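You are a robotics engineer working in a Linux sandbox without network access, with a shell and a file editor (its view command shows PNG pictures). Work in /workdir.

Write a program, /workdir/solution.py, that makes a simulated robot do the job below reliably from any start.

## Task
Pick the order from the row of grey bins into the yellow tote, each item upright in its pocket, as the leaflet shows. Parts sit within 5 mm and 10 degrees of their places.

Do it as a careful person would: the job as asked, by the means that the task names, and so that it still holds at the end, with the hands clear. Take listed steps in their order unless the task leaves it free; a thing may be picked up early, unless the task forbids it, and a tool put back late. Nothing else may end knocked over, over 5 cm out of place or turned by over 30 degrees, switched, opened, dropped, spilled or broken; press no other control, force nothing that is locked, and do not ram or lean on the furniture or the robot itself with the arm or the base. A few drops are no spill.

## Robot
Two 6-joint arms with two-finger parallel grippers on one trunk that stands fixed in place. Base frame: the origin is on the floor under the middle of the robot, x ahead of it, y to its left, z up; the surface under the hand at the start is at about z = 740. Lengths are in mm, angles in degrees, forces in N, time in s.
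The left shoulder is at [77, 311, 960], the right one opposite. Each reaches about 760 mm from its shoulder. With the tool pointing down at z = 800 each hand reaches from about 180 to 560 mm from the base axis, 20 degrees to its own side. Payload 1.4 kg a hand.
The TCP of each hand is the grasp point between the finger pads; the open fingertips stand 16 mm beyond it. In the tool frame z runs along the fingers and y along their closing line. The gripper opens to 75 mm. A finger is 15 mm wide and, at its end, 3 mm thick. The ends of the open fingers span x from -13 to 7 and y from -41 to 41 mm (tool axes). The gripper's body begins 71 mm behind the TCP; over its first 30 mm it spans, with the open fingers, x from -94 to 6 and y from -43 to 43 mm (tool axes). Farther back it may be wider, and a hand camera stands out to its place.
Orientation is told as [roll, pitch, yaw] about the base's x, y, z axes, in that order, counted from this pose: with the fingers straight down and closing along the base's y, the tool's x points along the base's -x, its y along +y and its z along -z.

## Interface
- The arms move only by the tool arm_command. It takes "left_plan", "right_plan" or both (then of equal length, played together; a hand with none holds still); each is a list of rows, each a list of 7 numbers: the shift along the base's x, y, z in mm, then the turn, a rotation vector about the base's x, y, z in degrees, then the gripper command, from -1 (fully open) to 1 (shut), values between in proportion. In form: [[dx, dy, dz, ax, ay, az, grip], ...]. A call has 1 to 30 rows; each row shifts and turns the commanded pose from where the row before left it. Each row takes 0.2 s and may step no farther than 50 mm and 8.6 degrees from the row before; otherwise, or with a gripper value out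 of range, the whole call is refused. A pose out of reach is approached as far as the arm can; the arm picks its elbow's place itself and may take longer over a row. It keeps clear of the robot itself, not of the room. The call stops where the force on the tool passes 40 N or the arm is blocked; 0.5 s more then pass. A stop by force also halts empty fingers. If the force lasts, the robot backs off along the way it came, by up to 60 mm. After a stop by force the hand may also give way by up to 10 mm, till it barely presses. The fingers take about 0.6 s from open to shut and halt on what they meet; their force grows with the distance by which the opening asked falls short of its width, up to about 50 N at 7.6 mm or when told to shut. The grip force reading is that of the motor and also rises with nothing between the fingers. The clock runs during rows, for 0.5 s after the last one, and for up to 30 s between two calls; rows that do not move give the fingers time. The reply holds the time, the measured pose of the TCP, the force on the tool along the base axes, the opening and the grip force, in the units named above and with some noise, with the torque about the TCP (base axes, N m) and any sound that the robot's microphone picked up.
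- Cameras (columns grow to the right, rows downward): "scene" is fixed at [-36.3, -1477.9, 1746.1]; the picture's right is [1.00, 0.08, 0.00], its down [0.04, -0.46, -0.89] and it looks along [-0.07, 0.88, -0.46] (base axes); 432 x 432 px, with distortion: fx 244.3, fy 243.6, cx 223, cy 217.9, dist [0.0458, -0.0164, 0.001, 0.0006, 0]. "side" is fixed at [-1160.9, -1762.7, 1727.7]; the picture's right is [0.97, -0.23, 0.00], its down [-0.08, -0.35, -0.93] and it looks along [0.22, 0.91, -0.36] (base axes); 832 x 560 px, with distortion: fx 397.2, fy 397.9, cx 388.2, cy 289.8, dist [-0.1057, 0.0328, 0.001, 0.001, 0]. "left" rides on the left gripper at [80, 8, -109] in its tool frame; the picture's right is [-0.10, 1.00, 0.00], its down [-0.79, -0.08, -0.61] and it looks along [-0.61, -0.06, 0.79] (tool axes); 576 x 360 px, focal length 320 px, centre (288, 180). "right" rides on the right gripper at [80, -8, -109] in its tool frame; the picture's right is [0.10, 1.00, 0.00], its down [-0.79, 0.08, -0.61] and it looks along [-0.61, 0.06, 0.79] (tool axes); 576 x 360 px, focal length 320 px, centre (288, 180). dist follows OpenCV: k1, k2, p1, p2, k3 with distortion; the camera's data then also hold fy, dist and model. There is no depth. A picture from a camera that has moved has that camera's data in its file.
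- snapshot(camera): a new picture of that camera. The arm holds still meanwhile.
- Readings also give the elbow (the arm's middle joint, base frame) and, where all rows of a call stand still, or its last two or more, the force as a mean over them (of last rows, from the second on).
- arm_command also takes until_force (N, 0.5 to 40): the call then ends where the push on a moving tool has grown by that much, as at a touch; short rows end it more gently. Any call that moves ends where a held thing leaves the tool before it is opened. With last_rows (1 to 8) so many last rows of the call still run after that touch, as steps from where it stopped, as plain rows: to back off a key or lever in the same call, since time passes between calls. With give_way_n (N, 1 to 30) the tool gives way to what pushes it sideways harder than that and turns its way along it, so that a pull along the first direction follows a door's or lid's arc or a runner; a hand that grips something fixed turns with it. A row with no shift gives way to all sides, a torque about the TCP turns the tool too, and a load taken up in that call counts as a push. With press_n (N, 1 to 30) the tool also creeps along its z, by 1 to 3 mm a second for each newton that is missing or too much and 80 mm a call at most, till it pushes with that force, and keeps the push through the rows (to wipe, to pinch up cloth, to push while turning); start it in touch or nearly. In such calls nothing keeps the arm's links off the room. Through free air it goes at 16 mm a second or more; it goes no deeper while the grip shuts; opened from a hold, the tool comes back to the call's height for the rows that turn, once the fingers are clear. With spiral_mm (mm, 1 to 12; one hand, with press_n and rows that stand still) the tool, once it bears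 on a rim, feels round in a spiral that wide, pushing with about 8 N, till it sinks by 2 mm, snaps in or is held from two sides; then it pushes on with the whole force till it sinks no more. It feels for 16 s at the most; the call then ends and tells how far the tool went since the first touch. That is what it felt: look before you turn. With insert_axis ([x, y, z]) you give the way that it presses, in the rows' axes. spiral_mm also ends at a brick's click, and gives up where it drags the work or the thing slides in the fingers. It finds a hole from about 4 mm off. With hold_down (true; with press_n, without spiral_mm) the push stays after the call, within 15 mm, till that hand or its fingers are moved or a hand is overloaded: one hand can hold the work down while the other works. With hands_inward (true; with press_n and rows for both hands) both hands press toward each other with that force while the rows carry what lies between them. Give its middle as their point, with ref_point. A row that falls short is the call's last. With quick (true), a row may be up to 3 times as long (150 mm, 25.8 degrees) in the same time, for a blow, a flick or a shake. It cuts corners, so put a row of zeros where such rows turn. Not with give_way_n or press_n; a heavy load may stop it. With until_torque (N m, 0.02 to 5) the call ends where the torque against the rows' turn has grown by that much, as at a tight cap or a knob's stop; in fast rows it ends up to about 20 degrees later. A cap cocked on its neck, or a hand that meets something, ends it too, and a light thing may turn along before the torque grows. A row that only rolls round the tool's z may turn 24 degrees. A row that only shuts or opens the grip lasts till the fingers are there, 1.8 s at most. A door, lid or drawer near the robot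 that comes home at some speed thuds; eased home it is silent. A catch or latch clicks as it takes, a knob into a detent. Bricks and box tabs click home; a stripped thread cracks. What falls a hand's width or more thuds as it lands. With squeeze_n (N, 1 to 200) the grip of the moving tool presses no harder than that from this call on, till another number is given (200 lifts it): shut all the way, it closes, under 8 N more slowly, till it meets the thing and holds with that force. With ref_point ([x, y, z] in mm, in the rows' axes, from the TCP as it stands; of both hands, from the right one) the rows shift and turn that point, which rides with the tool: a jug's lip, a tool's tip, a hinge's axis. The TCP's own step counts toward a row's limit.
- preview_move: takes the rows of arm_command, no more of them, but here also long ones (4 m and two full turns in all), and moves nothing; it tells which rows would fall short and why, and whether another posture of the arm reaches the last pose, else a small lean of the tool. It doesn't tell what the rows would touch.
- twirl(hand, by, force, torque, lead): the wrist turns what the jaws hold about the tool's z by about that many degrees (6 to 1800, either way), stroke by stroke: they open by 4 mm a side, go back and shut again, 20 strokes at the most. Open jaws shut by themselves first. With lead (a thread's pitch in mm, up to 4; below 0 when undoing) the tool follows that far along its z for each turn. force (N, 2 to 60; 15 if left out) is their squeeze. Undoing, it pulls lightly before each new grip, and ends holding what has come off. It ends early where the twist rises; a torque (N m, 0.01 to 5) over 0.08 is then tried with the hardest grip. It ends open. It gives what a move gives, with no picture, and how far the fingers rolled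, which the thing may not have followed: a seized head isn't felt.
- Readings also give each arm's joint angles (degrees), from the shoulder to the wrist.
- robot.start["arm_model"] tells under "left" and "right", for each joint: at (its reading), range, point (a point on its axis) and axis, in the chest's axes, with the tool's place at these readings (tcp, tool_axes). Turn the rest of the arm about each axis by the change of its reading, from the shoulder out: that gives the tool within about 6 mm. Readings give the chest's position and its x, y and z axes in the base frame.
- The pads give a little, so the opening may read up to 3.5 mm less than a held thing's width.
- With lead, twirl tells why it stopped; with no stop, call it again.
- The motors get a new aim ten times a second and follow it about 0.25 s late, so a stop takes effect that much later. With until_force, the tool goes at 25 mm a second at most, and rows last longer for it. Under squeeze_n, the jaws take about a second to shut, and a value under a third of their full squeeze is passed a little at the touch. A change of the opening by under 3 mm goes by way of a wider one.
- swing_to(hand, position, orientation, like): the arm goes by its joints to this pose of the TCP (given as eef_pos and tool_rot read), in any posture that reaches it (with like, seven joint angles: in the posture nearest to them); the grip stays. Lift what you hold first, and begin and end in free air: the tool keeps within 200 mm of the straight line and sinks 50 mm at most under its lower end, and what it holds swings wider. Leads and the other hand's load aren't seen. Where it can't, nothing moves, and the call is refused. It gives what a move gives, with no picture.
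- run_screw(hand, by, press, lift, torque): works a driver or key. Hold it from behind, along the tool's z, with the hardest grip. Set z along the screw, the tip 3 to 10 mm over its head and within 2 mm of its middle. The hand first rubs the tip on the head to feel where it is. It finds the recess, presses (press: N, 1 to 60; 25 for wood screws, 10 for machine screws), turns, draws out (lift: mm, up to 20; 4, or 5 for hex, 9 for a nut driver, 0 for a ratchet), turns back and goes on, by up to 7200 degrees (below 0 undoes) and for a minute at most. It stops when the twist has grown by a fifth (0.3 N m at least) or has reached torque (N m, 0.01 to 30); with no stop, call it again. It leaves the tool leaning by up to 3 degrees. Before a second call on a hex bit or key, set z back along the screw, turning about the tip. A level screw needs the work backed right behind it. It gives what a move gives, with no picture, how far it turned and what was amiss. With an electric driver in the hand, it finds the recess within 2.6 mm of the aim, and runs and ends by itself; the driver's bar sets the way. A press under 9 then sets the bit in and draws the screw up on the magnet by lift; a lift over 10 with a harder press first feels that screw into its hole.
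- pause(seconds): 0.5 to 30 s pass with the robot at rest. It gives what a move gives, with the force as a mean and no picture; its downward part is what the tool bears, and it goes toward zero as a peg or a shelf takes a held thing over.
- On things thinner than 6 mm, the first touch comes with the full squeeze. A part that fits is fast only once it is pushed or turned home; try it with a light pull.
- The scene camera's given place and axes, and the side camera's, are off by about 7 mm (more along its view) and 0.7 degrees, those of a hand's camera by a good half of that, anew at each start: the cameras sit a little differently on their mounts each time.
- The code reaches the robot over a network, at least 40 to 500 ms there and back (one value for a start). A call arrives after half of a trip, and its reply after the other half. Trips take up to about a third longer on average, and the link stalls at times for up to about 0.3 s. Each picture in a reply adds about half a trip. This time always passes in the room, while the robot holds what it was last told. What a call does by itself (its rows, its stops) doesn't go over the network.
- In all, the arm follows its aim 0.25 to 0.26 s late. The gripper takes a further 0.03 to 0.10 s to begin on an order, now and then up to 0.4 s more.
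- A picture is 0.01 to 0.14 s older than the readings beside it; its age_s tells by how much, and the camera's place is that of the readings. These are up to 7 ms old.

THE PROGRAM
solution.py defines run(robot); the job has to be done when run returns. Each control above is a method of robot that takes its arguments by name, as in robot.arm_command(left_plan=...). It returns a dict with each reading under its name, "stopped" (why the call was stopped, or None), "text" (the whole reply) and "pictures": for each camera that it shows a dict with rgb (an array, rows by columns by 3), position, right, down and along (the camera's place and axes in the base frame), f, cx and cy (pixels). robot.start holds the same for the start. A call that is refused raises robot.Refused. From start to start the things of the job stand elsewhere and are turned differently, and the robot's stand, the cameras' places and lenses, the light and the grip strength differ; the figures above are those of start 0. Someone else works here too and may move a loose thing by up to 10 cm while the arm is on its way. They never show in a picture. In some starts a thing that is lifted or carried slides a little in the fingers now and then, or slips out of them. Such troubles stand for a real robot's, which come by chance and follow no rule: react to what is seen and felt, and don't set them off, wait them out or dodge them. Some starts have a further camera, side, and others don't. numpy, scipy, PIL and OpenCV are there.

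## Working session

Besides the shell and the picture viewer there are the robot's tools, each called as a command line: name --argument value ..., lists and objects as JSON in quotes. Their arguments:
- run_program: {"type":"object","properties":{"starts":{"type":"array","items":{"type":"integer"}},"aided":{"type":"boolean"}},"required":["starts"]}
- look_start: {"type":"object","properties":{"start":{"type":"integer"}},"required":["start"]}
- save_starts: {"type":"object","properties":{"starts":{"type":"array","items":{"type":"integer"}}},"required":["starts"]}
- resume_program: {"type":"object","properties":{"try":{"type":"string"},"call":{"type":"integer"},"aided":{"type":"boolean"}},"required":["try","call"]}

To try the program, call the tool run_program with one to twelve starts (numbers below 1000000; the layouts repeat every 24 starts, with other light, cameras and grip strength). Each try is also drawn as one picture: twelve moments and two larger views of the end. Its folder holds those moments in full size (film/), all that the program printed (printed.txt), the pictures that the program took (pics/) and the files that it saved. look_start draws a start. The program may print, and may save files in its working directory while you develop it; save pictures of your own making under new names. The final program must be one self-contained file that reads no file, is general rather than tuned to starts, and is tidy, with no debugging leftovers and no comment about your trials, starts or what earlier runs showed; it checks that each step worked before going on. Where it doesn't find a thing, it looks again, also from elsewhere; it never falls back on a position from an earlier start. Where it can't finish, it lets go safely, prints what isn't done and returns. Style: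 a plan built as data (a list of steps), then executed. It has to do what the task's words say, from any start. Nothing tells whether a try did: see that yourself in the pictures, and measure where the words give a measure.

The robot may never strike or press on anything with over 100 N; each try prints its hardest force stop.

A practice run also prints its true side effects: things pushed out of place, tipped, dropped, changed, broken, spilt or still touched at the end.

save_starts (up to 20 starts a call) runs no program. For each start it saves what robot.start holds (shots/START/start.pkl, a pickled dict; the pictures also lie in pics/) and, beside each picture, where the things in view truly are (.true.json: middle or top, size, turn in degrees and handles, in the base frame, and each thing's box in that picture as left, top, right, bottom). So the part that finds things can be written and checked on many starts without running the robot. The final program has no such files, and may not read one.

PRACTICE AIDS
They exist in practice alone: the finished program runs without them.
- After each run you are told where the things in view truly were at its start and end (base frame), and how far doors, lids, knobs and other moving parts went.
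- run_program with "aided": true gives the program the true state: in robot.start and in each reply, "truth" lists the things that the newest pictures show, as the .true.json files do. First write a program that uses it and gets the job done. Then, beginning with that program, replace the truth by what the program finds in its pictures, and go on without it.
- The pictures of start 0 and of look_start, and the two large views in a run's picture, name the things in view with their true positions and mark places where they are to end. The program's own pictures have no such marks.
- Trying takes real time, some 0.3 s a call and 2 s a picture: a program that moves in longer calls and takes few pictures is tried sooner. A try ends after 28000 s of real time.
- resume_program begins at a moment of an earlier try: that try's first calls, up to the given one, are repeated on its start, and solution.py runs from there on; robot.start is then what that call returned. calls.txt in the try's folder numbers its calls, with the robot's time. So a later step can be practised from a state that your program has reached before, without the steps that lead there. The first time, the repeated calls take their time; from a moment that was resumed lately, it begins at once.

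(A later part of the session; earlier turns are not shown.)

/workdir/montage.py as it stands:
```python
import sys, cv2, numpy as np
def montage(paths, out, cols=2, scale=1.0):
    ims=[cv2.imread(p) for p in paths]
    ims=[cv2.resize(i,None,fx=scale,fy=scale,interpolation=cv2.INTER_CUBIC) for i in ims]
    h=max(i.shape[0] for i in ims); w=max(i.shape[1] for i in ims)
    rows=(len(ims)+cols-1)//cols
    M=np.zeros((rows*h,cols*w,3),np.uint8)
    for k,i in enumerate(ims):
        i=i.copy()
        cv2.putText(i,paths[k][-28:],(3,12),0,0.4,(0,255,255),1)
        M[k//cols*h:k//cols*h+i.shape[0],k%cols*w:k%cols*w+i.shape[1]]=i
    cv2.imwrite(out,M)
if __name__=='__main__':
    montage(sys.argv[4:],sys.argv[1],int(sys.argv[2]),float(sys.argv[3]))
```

View /workdir/tmp/m1.png

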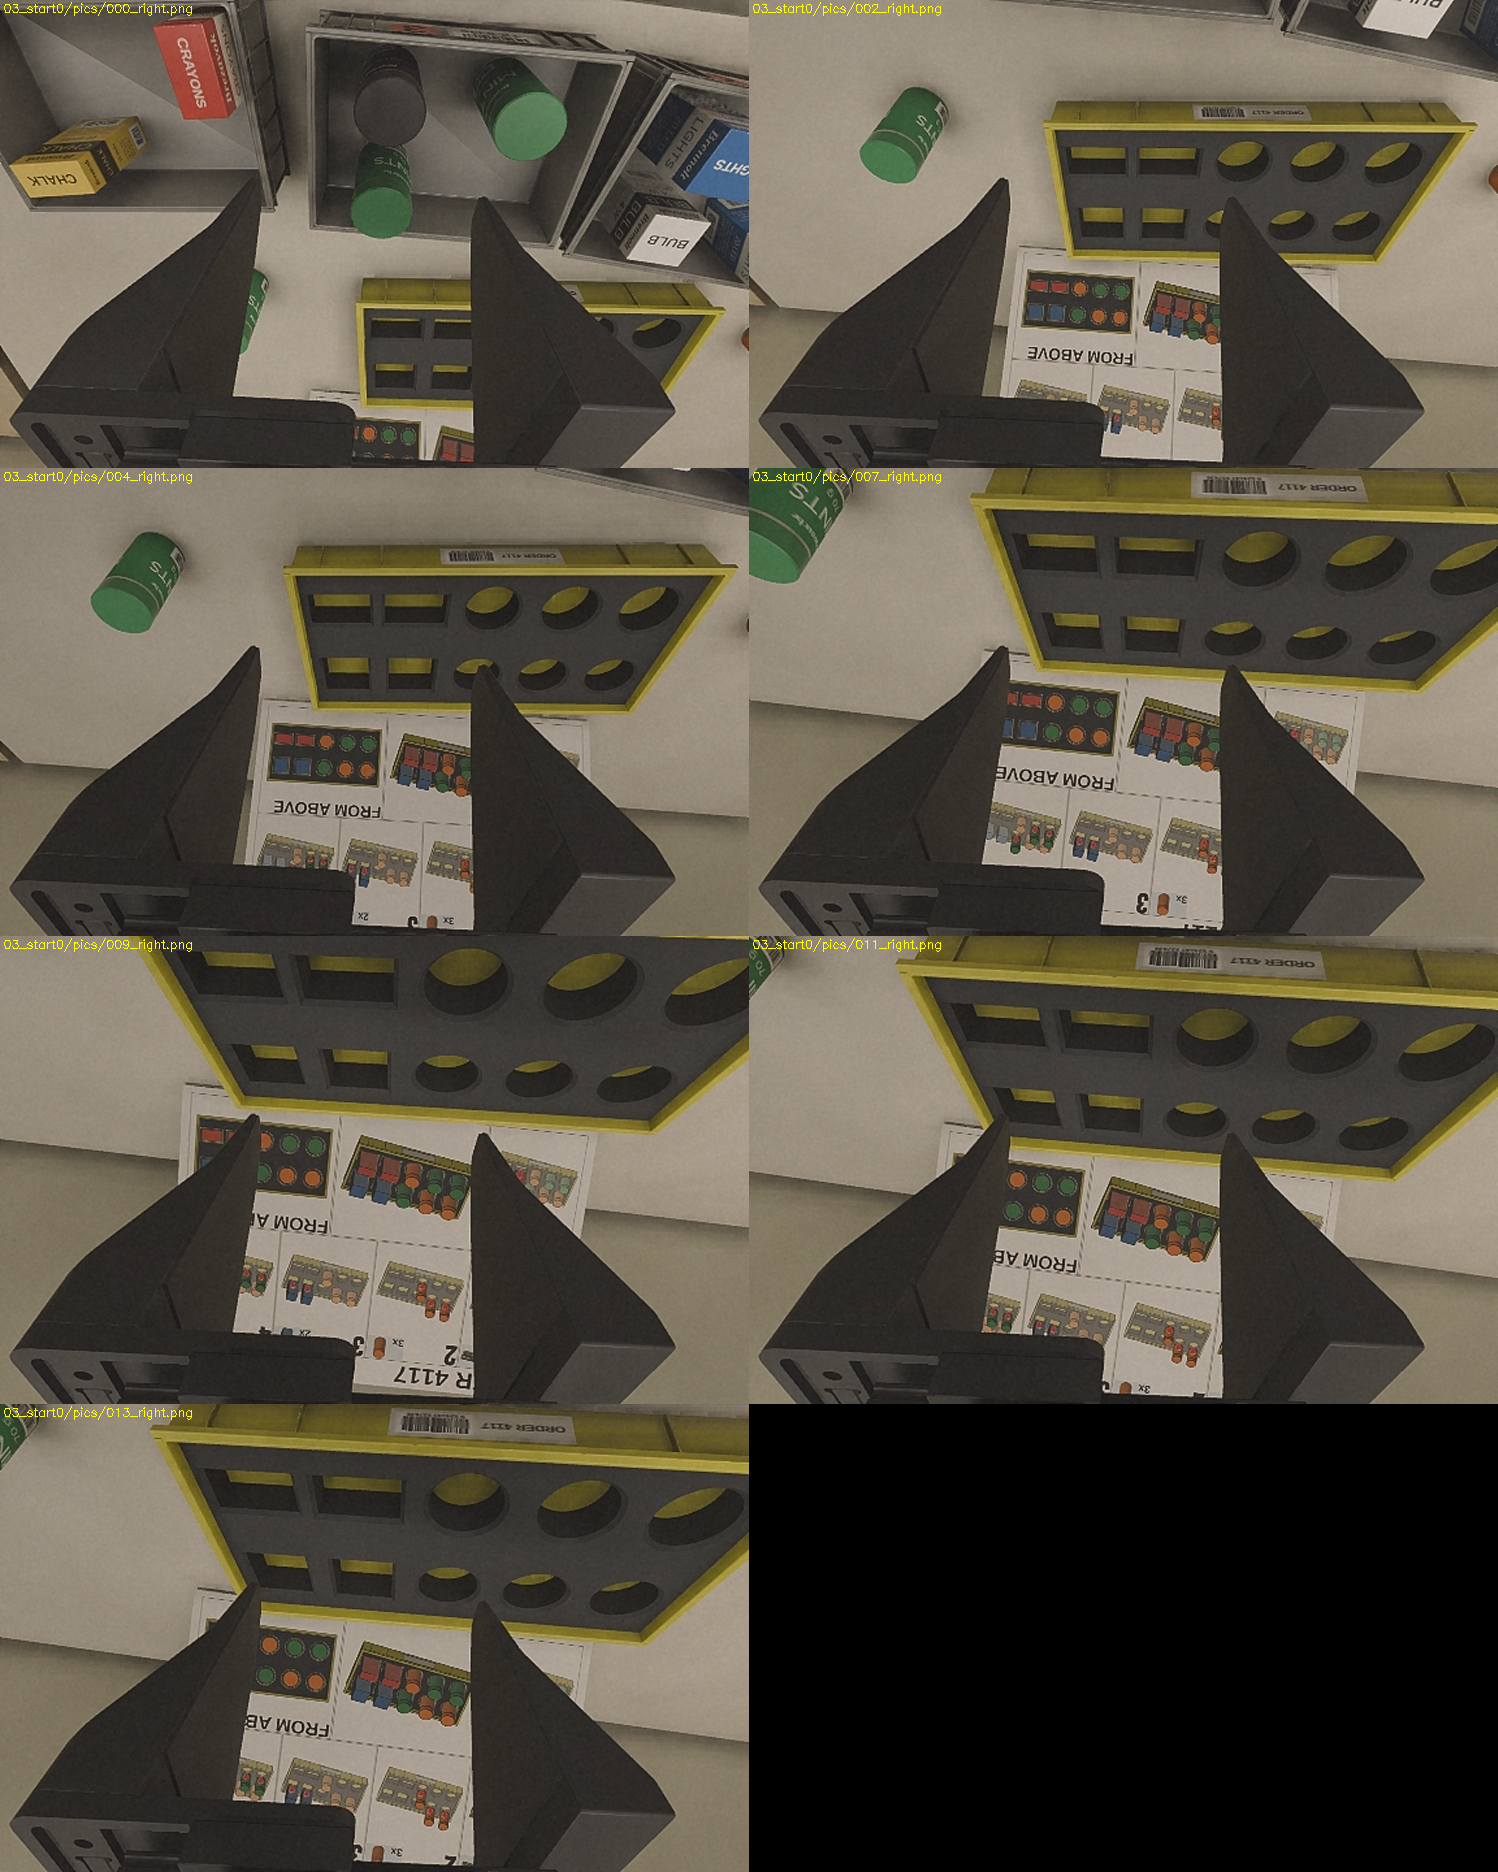

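View /workdir/runs/003_start0/film.png

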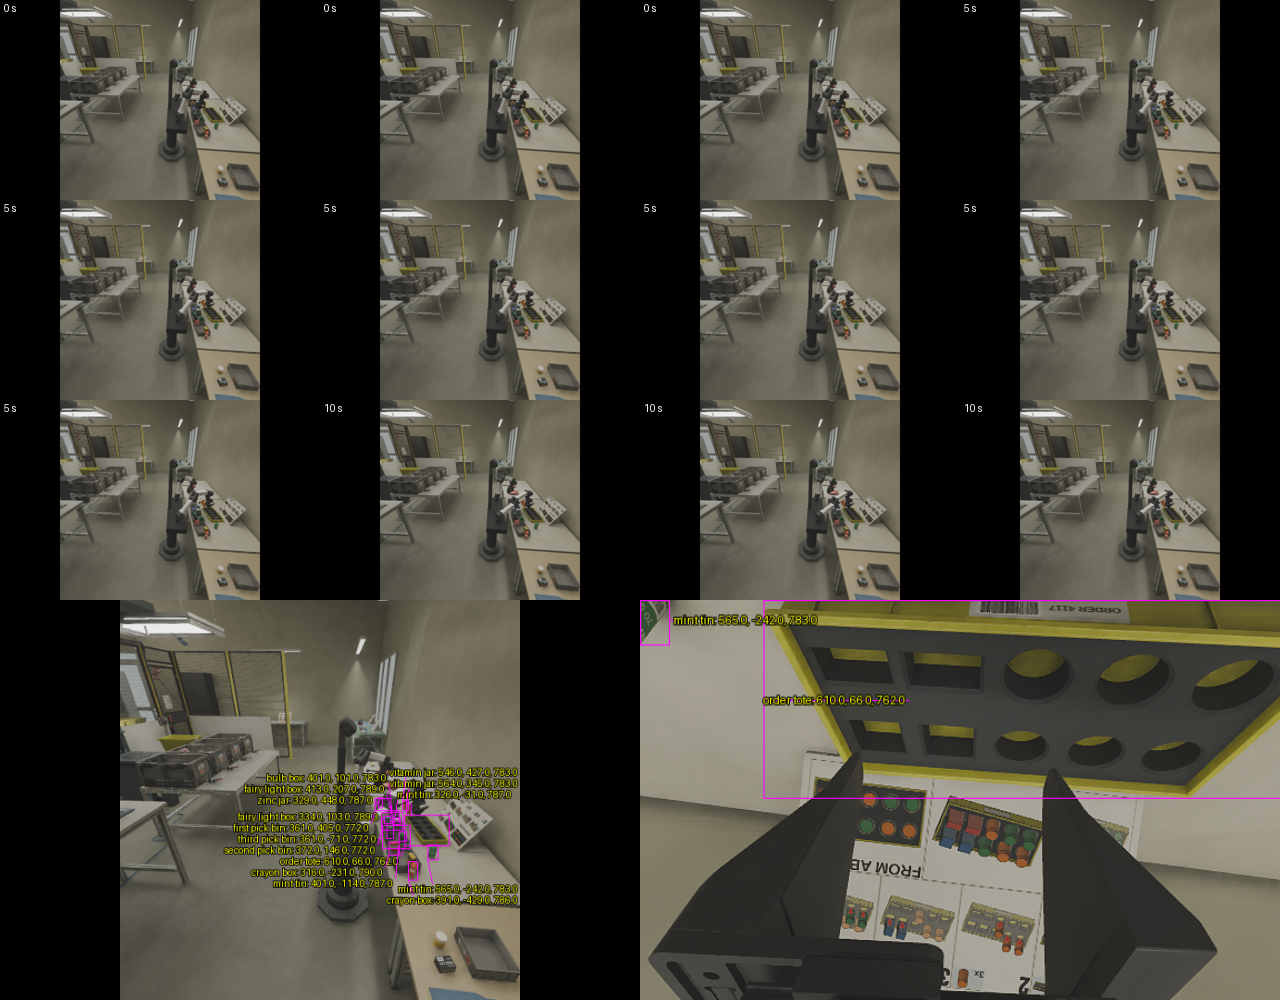

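```bash
cd /workdir; python3 - <<'E'
import json,glob,pickle,numpy as np
for s in range(24):
    T={}
    for f in glob.glob(f'/workdir/shots/{s}/pics/*.true.json'):
        for t in json.load(open(f))['things']:
            T[(t['name'],tuple(t['centre']))]=t
    st=pickle.load(open(f'shots/{s}/start.pkl','rb'))
    t=[t for t in T.values() if t['name']=='order tote'][0]
    b=[(t['name'][:3],t['centre'][:2],t['yaw']) for t in T.values() if 'bin' in t['name']]
    print(s,'tote',t['centre'],t['yaw'],'L',st['left_eef_pos'],'R',st['right_eef_pos'],st['chest position'],list(st['pictures']).count('side'), st['pictures']['left']['f'],st['pictures']['right']['f'], 'dist' in st['pictures']['left'])
    print('     ',' '.join(f"{t['name'].split()[0][:4]}({t['centre'][0]:.0f},{t['centre'][1]:.0f})" for t in sorted(T.values(),key=lambda t:t['name']) if t['foot_top_z'][0]==740 and 'tote' not in t['name']))
E
python3 - <<'E'
import cv2,numpy as np
ims=[]
for n in ['004','009','011','013']:
    im=cv2.imread(f'/workdir/runs/003_start0/pics/{n}_right.png')[130:360,110:470]
    ims.append(cv2.resize(im[::-1,::-1],None,fx=2,fy=2,interpolation=cv2.INTER_CUBIC))
cv2.imwrite('/workdir/tmp/m1.png',np.vstack([np.hstack(ims[:2]),np.hstack(ims[2:])]))
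E
```

```text
0 tote [610.0, 66.0, 762.0] -83.0 L [260.3, 462.1, 964.8] R [312.6, -118.3, 967.5] [0.1, 0.1, 959.9] 1 320.5 320.5 False
      cray(391,-429) firs(361,405) four(365,-304) mint(565,-242) thir(361,-71) vita(564,345) vita(546,427)
1 tote [667.0, 143.0, 762.0] -89.0 L [219.6, 501.5, 1016.4] R [290.9, -413.7, 965.5] [0.1, 0.0, 960.2] 1 320.5 320.5 False
      cray(361,-330) firs(432,521) four(428,-200) mint(673,-179) seco(402,292) vita(710,453)
2 tote [626.0, -44.0, 762.0] -90.0 L [291.7, 413.7, 965.7] R [220.0, -501.0, 1028.3] [-0.0, 0.1, 960.1] 1 320.5 320.5 False
      cray(464,-553) cray(375,-533) firs(408,284) four(428,-400) mint(601,-336) vita(602,225)
3 tote [576.0, 164.0, 762.0] -92.0 L [318.9, 233.7, 966.9] R [272.3, -17.8, 967.7] [-0.1, 0.1, 960.0] 1 320.5 320.5 False
      four(384,-192) mint(509,-101) seco(373,256) thir(381,36) vita(601,409) vita(584,514)
4 tote [531.0, -45.0, 762.0] 84.0 L [271.2, 447.4, 967.5] R [348.8, -187.7, 968.3] [0.0, -0.1, 960.1] 1 320.5 320.5 False
      fair(468,302) firs(328,340) four(318,-398) mint(543,-300) thir(319,-127) vita(446,206) vita(549,391) vita(566,198)
5 tote [597.0, -34.0, 762.0] -82.0 L [278.8, 434.4, 970.8] R [341.7, -197.8, 967.0] [0.0, 0.2, 959.9] 1 320.5 320.5 False
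      cray(386,-503) cray(515,-273) fair(533,237) firs(358,327) four(378,-350) thir(373,-101) vita(525,446)
6 tote [661.0, -34.0, 762.0] -91.0 L [286.4, 420.3, 964.8] R [226.1, -496.3, 1004.4] [0.1, 0.2, 960.1] 1 320.5 320.5 False
      cray(407,-576) fair(660,208) firs(428,290) four(421,-393) mint(675,-346) mint(554,-287) vita(331,230) vita(564,364)
7 tote [651.0, 92.0, 762.0] -89.0 L [233.2, 496.3, 967.5] R [264.6, -66.8, 968.6] [-0.0, 0.0, 960.1] 1 320.5 320.5 False
      cray(608,-121) cray(521,-433) firs(428,440) four(428,-250) thir(403,-6) vita(575,514) vita(332,368) vita(668,373)
8 tote [714.0, 25.0, 762.0] -84.0 L [262.1, 462.5, 989.0] R [350.3, -185.0, 967.2] [-0.2, 0.1, 960.0] 1 320.5 320.5 False
      cray(651,-296) four(460,-325) thir(450,-65) vita(679,361)
9 tote [629.0, 108.0, 762.0] -88.0 L [310.1, 243.8, 1010.8] R [269.7, -44.4, 967.5] [-0.1, 0.1, 960.0] 1 320.5 320.5 False
      cray(555,-128) fair(576,367) four(415,-268) seco(406,235) thir(436,-21) vita(658,385)
10 tote [595.0, 23.0, 762.0] 92.0 L [273.2, 442.7, 966.4] R [348.2, -188.8, 968.2] [0.1, -0.0, 960.0] 1 320.5 320.5 False
      cray(553,-311) firs(391,350) four(361,-345) mint(292,-39) mint(676,-229) thir(389,-118) vita(659,260) vita(511,399)
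11 tote [612.0, -3.0, 762.0] -95.0 L [275.6, 439.1, 1005.7] R [243.8, -482.2, 1002.4] [-0.1, 0.1, 960.0] 1 320.5 320.5 False
      cray(614,-286) cray(401,-462) firs(362,347) four(359,-353) mint(533,-239) vita(568,268) vita(481,274)
12 tote [663.0, -3.0, 762.0] -88.0 L [265.3, 456.7, 965.8] R [368.4, -199.1, 968.3] [-0.0, 0.1, 960.0] 1 320.5 320.5 False
      cray(645,-322) firs(407,374) thir(421,-111) vita(577,399) vita(576,241)
13 tote [592.0, -33.0, 762.0] 89.0 L [251.0, 472.7, 967.3] R [303.1, -137.2, 1000.9] [-0.1, -0.0, 960.0] 1 320.5 320.5 False
      cray(399,-393) firs(366,486) four(378,-200) vita(576,333) vita(578,461)
14 tote [589.0, 132.0, 762.0] -93.0 L [320.4, 232.2, 967.1] R [288.0, -421.5, 1016.5] [0.0, 0.0, 959.9] 1 320.5 320.5 False
      cray(489,-438) firs(379,466) four(378,-250) mint(535,-216) seco(357,226) vita(541,475) vita(673,404)
15 tote [598.0, -29.0, 762.0] -100.0 L [281.5, 436.2, 967.2] R [345.0, -191.8, 968.4] [0.0, 0.1, 960.1] 1 320.5 320.5 False
      cray(441,-505) firs(378,340) four(378,-350) mint(284,-32) mint(586,-308) thir(378,-120) vita(561,221) vita(513,436) vita(633,312)
16 tote [587.0, 64.0, 762.0] -95.0 L [328.1, 216.8, 1001.3] R [322.1, -87.9, 967.7] [0.1, 0.0, 960.1] 1 320.5 320.5 False
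      cray(333,-285) firs(378,390) mint(639,-209) seco(373,173) thir(362,-71) vita(647,321) vita(556,518)
17 tote [715.0, -27.0, 762.0] -90.0 L [269.1, 448.0, 1021.8] R [249.1, -471.2, 1009.9] [-0.1, -0.1, 959.8] 1 320.5 320.5 False
      cray(563,-497) fair(382,49) firs(461,355) four(473,-333) mint(741,-264) vita(726,371) vita(594,259)
18 tote [503.0, -90.0, 762.0] -93.0 L [286.2, 422.2, 965.2] R [364.9, -206.3, 967.3] [0.1, -0.2, 960.1] 1 320.5 320.5 False
      cray(363,-334) fair(474,151) firs(295,277) thir(276,-184) vita(440,450) vita(475,327)
19 tote [593.0, 105.0, 762.0] 98.0 L [336.8, 264.8, 968.2] R [287.2, -417.0, 966.3] [0.2, -0.1, 959.9] 1 320.5 320.5 False
      cray(503,-207) fair(541,373) firs(369,428) four(374,-281) seco(363,204) vita(494,515) vita(425,587)
20 tote [588.0, 45.0, 762.0] -89.0 L [266.5, 458.2, 966.8] R [304.9, -136.1, 967.4] [0.1, -0.1, 960.1] 1 320.5 320.5 False
      firs(391,446) four(363,-316) mint(581,-190) mint(487,-251) thir(368,-51) vita(565,282) vita(646,320)
21 tote [641.0, 74.0, 762.0] 81.0 L [243.6, 480.2, 967.5] R [320.6, -95.8, 968.3] [-0.0, -0.1, 959.9] 1 320.5 320.5 False
      fair(570,323) firs(435,390) thir(427,-68) vita(655,385) vita(573,526)
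22 tote [608.0, 91.0, 762.0] -82.0 L [213.9, 510.2, 967.4] R [294.0, -405.5, 964.5] [0.1, 0.1, 960.2] 1 320.5 320.5 False
      cray(509,-457) fair(611,350) firs(378,440) four(378,-250) vita(504,589) vita(408,612) vita(613,433)
23 tote [604.0, 21.0, 762.0] -99.0 L [292.2, 162.1, 1010.3] R [294.2, -156.3, 1024.2] [0.1, -0.0, 959.9] 1 320.5 320.5 False
      cray(496,-217) fair(496,352) firs(363,395) mint(283,-30) seco(379,173) thir(385,-61) vita(586,315)
```

View /workdir/tmp/m1.png

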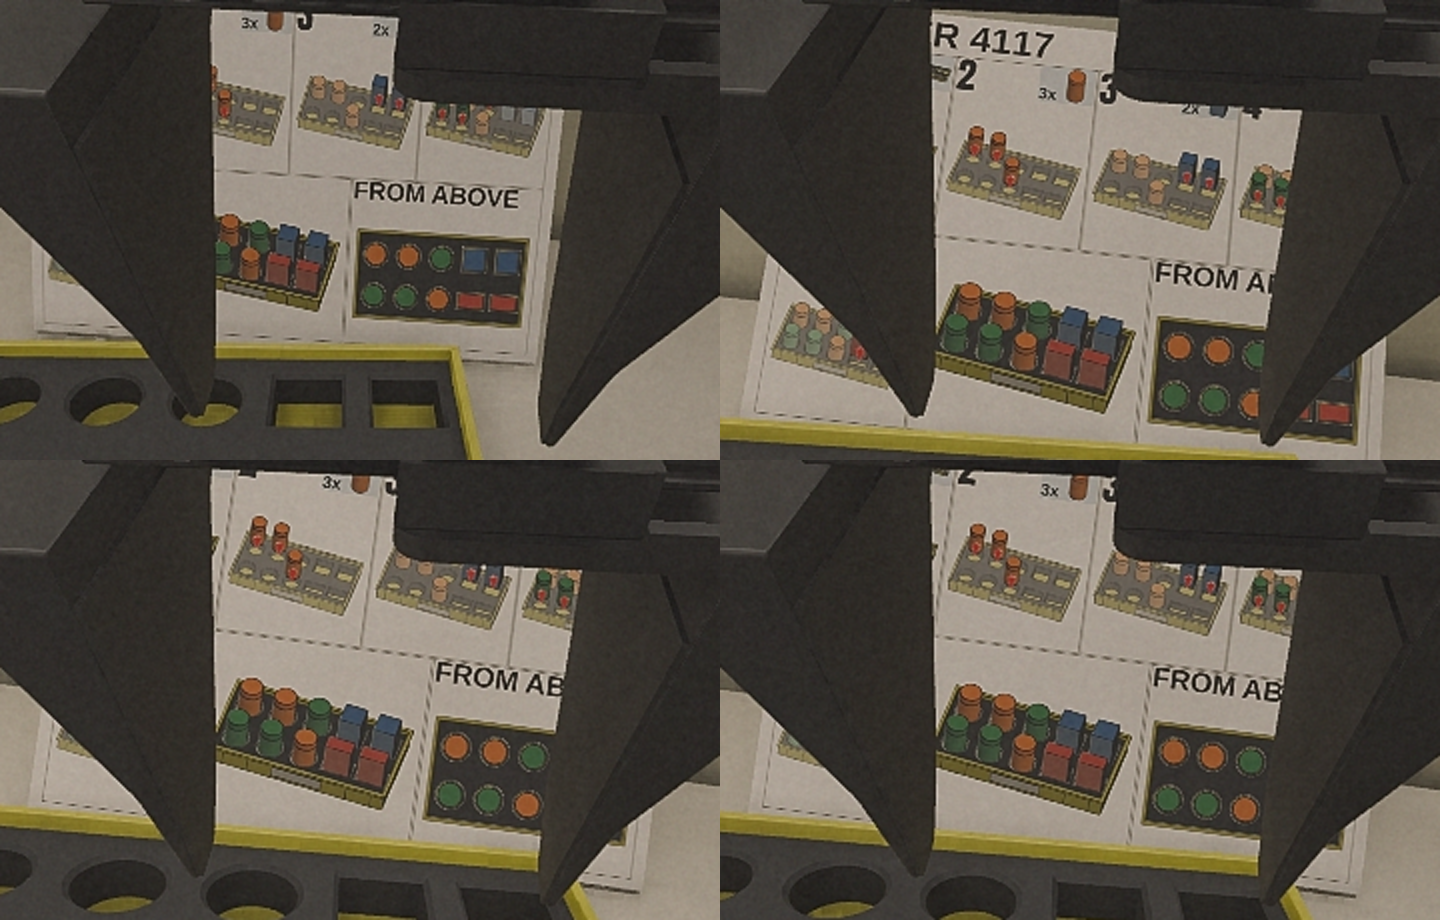

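```bash
cd /workdir; cat > kin.py <<'E'
import numpy as np
from scipy.spatial.transform import Rotation as Rot
DOWN=np.diag([-1.,1.,-1.])
def fk_poe(model,q):
    p=np.array(model['tcp'],float); R=np.array(model['tool_axes'],float).T
    for i in range(6,-1,-1):
        a=np.array(model['axis'][i],float)
        if not a.any(): continue
        M=Rot.from_rotvec(a/np.linalg.norm(a)*np.radians(q[i]-model['at'][i])).as_matrix()
        c=np.array(model['point'][i]); p=c+M@(p-c); R=M@R
    return p,R
def tool_R(head,lean,roll=0):
    return Rot.from_euler('xyz',[roll,-lean,head],degrees=True).as_matrix()@DOWN
L1,L2,OFF,L3,L4,CR=264.,252.24,13.76,74.1,166.1,44.5
def ik(hand,p,R):
    s=1 if hand=='left' else -1
    w=p-L4*R[:,2]-CR*R[:,0]-np.array([60,300*s,960.])
    h=np.arctan2(w[1],w[0]); e=np.array([np.cos(h),np.sin(h),0]); n=np.array([-e[1],e[0],0])
    z=R[:,2]; side=np.arcsin(np.clip(z@n,-1,1)); a=np.arctan2(z@e,z[2])%(2*np.pi)
    r=w@e-20-L3*np.sin(a); v=w[2]-L3*np.cos(a); d=np.hypot(r,v)
    c=(d*d-L1*L1-L2*L2)/(2*L1*L2)
    if abs(c)>1: return None
    el=np.arccos(c); sh=np.arctan2(r,v)-np.arctan2(L2*np.sin(el),L1+L2*np.cos(el))
    q2=np.degrees(sh); q4=np.degrees(el)+OFF; q5=np.degrees(a)-q2-q4
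    x0=np.cos(a)*e-np.sin(a)*np.array([0,0,1.]); y0=np.cross(z,x0)
    roll=np.degrees(np.arctan2(R[:,0]@y0,R[:,0]@x0))
    return np.array([-s*np.degrees(h),q2,0,q4,q5,90+s*np.degrees(side),-s*roll]),d
if __name__=='__main__':
    import pickle
    for k in (0,1,5):
      st=pickle.load(open(f'shots/{k}/start.pkl','rb'))
      for h in('left','right'):
        m=st['arm_model'][h]
        for q in ([10,50,0,50,40,110,30],[-20,70,0,30,30,70,-50]):
            p,R=fk_poe(m,q); print(h,q,np.round(ik(h,p+[0,0,960],R)[0],1))
    for lean in range(0,91,10):
        o=[]
        for z in (815,850,880,920,960):
            ok=[]
            for r in range(100,800,2):
                s=ik('left',np.array([60+r,300,z]),tool_R(0,lean))
                if s is not None and abs(s[0][4])<86 and s[0][3]>OFF+10 and s[0][1]<116 and s[0][3]<173: ok.append(r)
            o.append((min(ok),max(ok)) if ok else None)
        print(lean,o)
E
python3 kin.py; python3 montage.py tmp/m1.png 3 0.8 shots/{4,10,13,19,21,17}/pics/000_right.png
```

```text
left [10, 50, 0, 50, 40, 110, 30] [ 10.   50.1   0.   49.7  40.2 110.   30. ]
left [-20, 70, 0, 30, 30, 70, -50] [-20.   70.2   0.   29.5  30.2  70.  -50. ]
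right [10, 50, 0, 50, 40, 110, 30] [ 10.   50.2   0.   49.7  40.2 110.   30. ]
right [-20, 70, 0, 30, 30, 70, -50] [-20.   70.2   0.   29.6  30.2  70.  -50. ]
left [10, 50, 0, 50, 40, 110, 30] [ 10.   50.1   0.   49.7  40.2 110.   30. ]
left [-20, 70, 0, 30, 30, 70, -50] [-19.9  70.2   0.   29.6  30.2  70.  -50. ]
right [10, 50, 0, 50, 40, 110, 30] [ 10.   50.1   0.   49.7  40.2 110.   30. ]
right [-20, 70, 0, 30, 30, 70, -50] [-19.9  70.1   0.   29.7  30.1  70.  -50. ]
left [10, 50, 0, 50, 40, 110, 30] [ 10.   50.1   0.   49.7  40.1 110.   30. ]
left [-20, 70, 0, 30, 30, 70, -50] [-20.   70.2   0.   29.6  30.2  70.  -50. ]
right [10, 50, 0, 50, 40, 110, 30] [ 10.   50.1   0.   49.8  40.1 110.   30. ]
right [-20, 70, 0, 30, 30, 70, -50] [-20.   70.1   0.   29.7  30.2  70.  -50. ]
0 [(100, 480), (100, 472), (100, 460), (100, 436), (100, 398)]
10 [(100, 522), (100, 514), (100, 504), (100, 488), (100, 466)]
20 [(100, 564), (100, 556), (100, 548), (100, 532), (100, 514)]
30 [(142, 608), (100, 600), (100, 592), (100, 578), (100, 560)]
40 [(206, 650), (100, 644), (100, 636), (100, 624), (100, 608)]
50 [(260, 686), (100, 682), (100, 678), (100, 666), (100, 652)]
60 [(300, 718), (122, 716), (122, 712), (122, 706), (122, 694)]
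70 [(350, 744), (324, 744), (142, 742), (142, 736), (142, 728)]
80 [(100, 758), (100, 762), (100, 762), (156, 760), (156, 754)]
90 [(100, 764), (100, 770), (100, 772), (104, 774), (168, 772)]
```

View /workdir/tmp/m1.png

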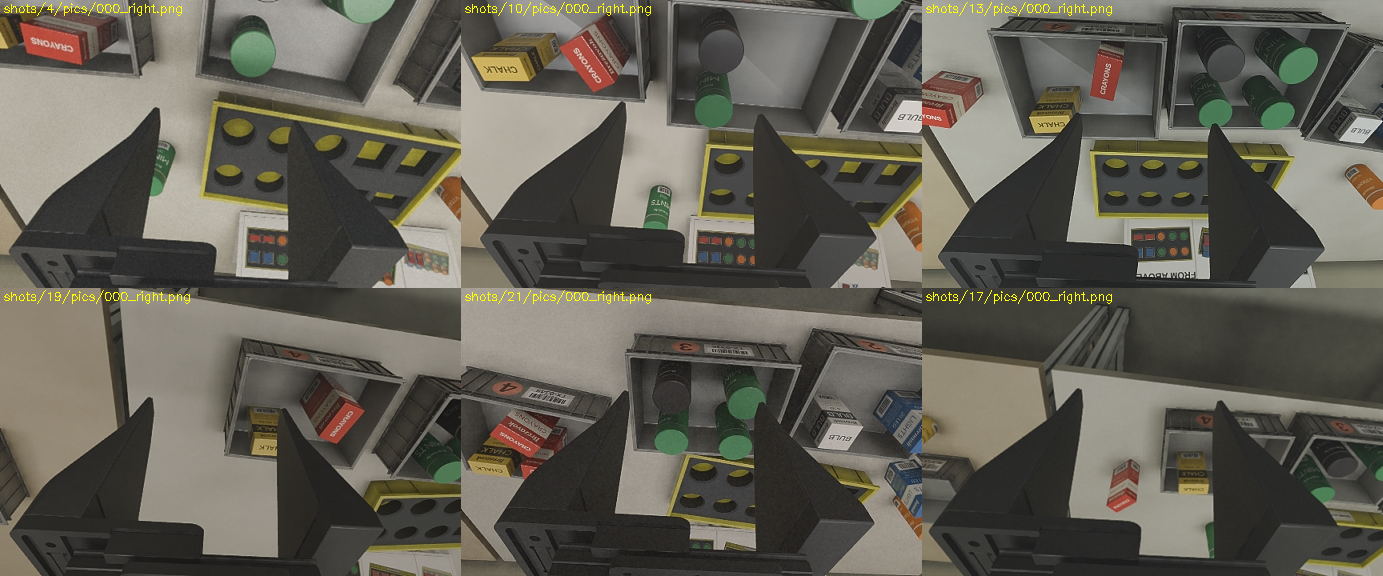

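```bash
cd /workdir; cat > exp_head.py <<'E'
import pickle
def meas(r,h):
    return np.array(r[h+'_eef_pos'],float), Rot.from_euler('xyz',r[h+'_tool_rot'],degrees=True).as_matrix()@DOWN
class X:
    def __init__(s,robot):
        s.robot=robot; s.r=robot.start; s.cmd={h:meas(s.r,h) for h in('left','right')}; s.g={'left':-1,'right':-1}; s.log=[]
        s.truth=list(robot.start.get('truth',[]))
    def rec(s,kind,h,o):
        s.r=o
        s.log.append(dict(kind=kind,hand=h,cmd=dict(s.cmd),**{k:v for k,v in o.items() if k!='text'}))
    def go(s,h,p,R,g=None,still=2,step=40,**kw):
        if g is not None: s.g[h]=g
        g=s.g[h]
        p0,R0=s.cmd[h]
        d=np.array(p)-p0; w=Rot.from_matrix(R@R0.T).as_rotvec(degrees=True)
        n=int(max(1,np.ceil(np.linalg.norm(d)/step),np.ceil(np.linalg.norm(w)/7)))
        rows=[[*(d/n),*(w/n),g]]*n+[[0,0,0,0,0,0,g]]*still
        rows=[[float(x) for x in a] for a in rows]
        o=s.robot.arm_command(**{h+'_plan':rows},**kw)
        s.cmd[h]=(np.array(p,float),R)
        pm,Rm=meas(o,h)
        extra=[l for l in o['text'].split('\n') if not any(l.startswith(k) for k in('left_','right_','clock','chest')) and 'allow a turn' not in l]
        print(h,'cmd',np.round(p,1),'err',np.round(pm-p,1),np.round(Rot.from_matrix(Rm@R.T).as_rotvec(degrees=True),1),'F',o[h+'_wrist_force'],'w',o[h+'_width'],o['stopped'] or '',extra or '')
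        s.rec('go',h,o)
        return o
    def snap(s,h):
        o=s.robot.snapshot(camera=h); s.rec('snap',h,o); return o
    def save(s):
        pickle.dump(s.log,open('log.pkl','wb'))
E
cat > exp1.py <<'E'
def run(robot):
    x=X(robot)
    T=[t for t in x.truth if t['name']=='order tote'][0]; c=np.array(T['centre'])
    for h,s in(('right',-1),('left',1)):
        o=-s
        oh='left' if h=='right' else 'right'
        x.go(oh,[260,o*450,980],tool_R(0,0))
        sh=np.array([60,300*s]); d=c[:2]-sh; hd=np.degrees(np.arctan2(d[1],d[0])); D=np.linalg.norm(d); e=d/D
        for k,(back,z,lean,dh,g) in enumerate([(170,930,0,0,-1),(170,930,0,0,1),(230,960,0,0,1),(150,960,10,0,1),(120,920,10,0,1),(120,920,10,20,1),(120,920,10,-20,1),(90,900,20,0,1),(60,880,30,0,0),(60,880,40,0,0),(60,900,50,0,0),(150,1000,30,0,1),(150,1000,45,0,1),(170,930,0,0,-1)]):
            R=tool_R(hd+dh,lean)
            r=D-back
            while True:
                p=np.array([*(sh+e*r),z]); q=ik(h,p,R)
                if q is not None and abs(q[0][4])<84 and q[0][3]>26: break
                r-=5
            x.go(h,p,R,g,still=3); x.snap(h)
    x.save()
E
(sed '/^if __name__/,$d' kin.py; cat exp_head.py exp1.py) > solution.py
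```

```text
(no output)
```

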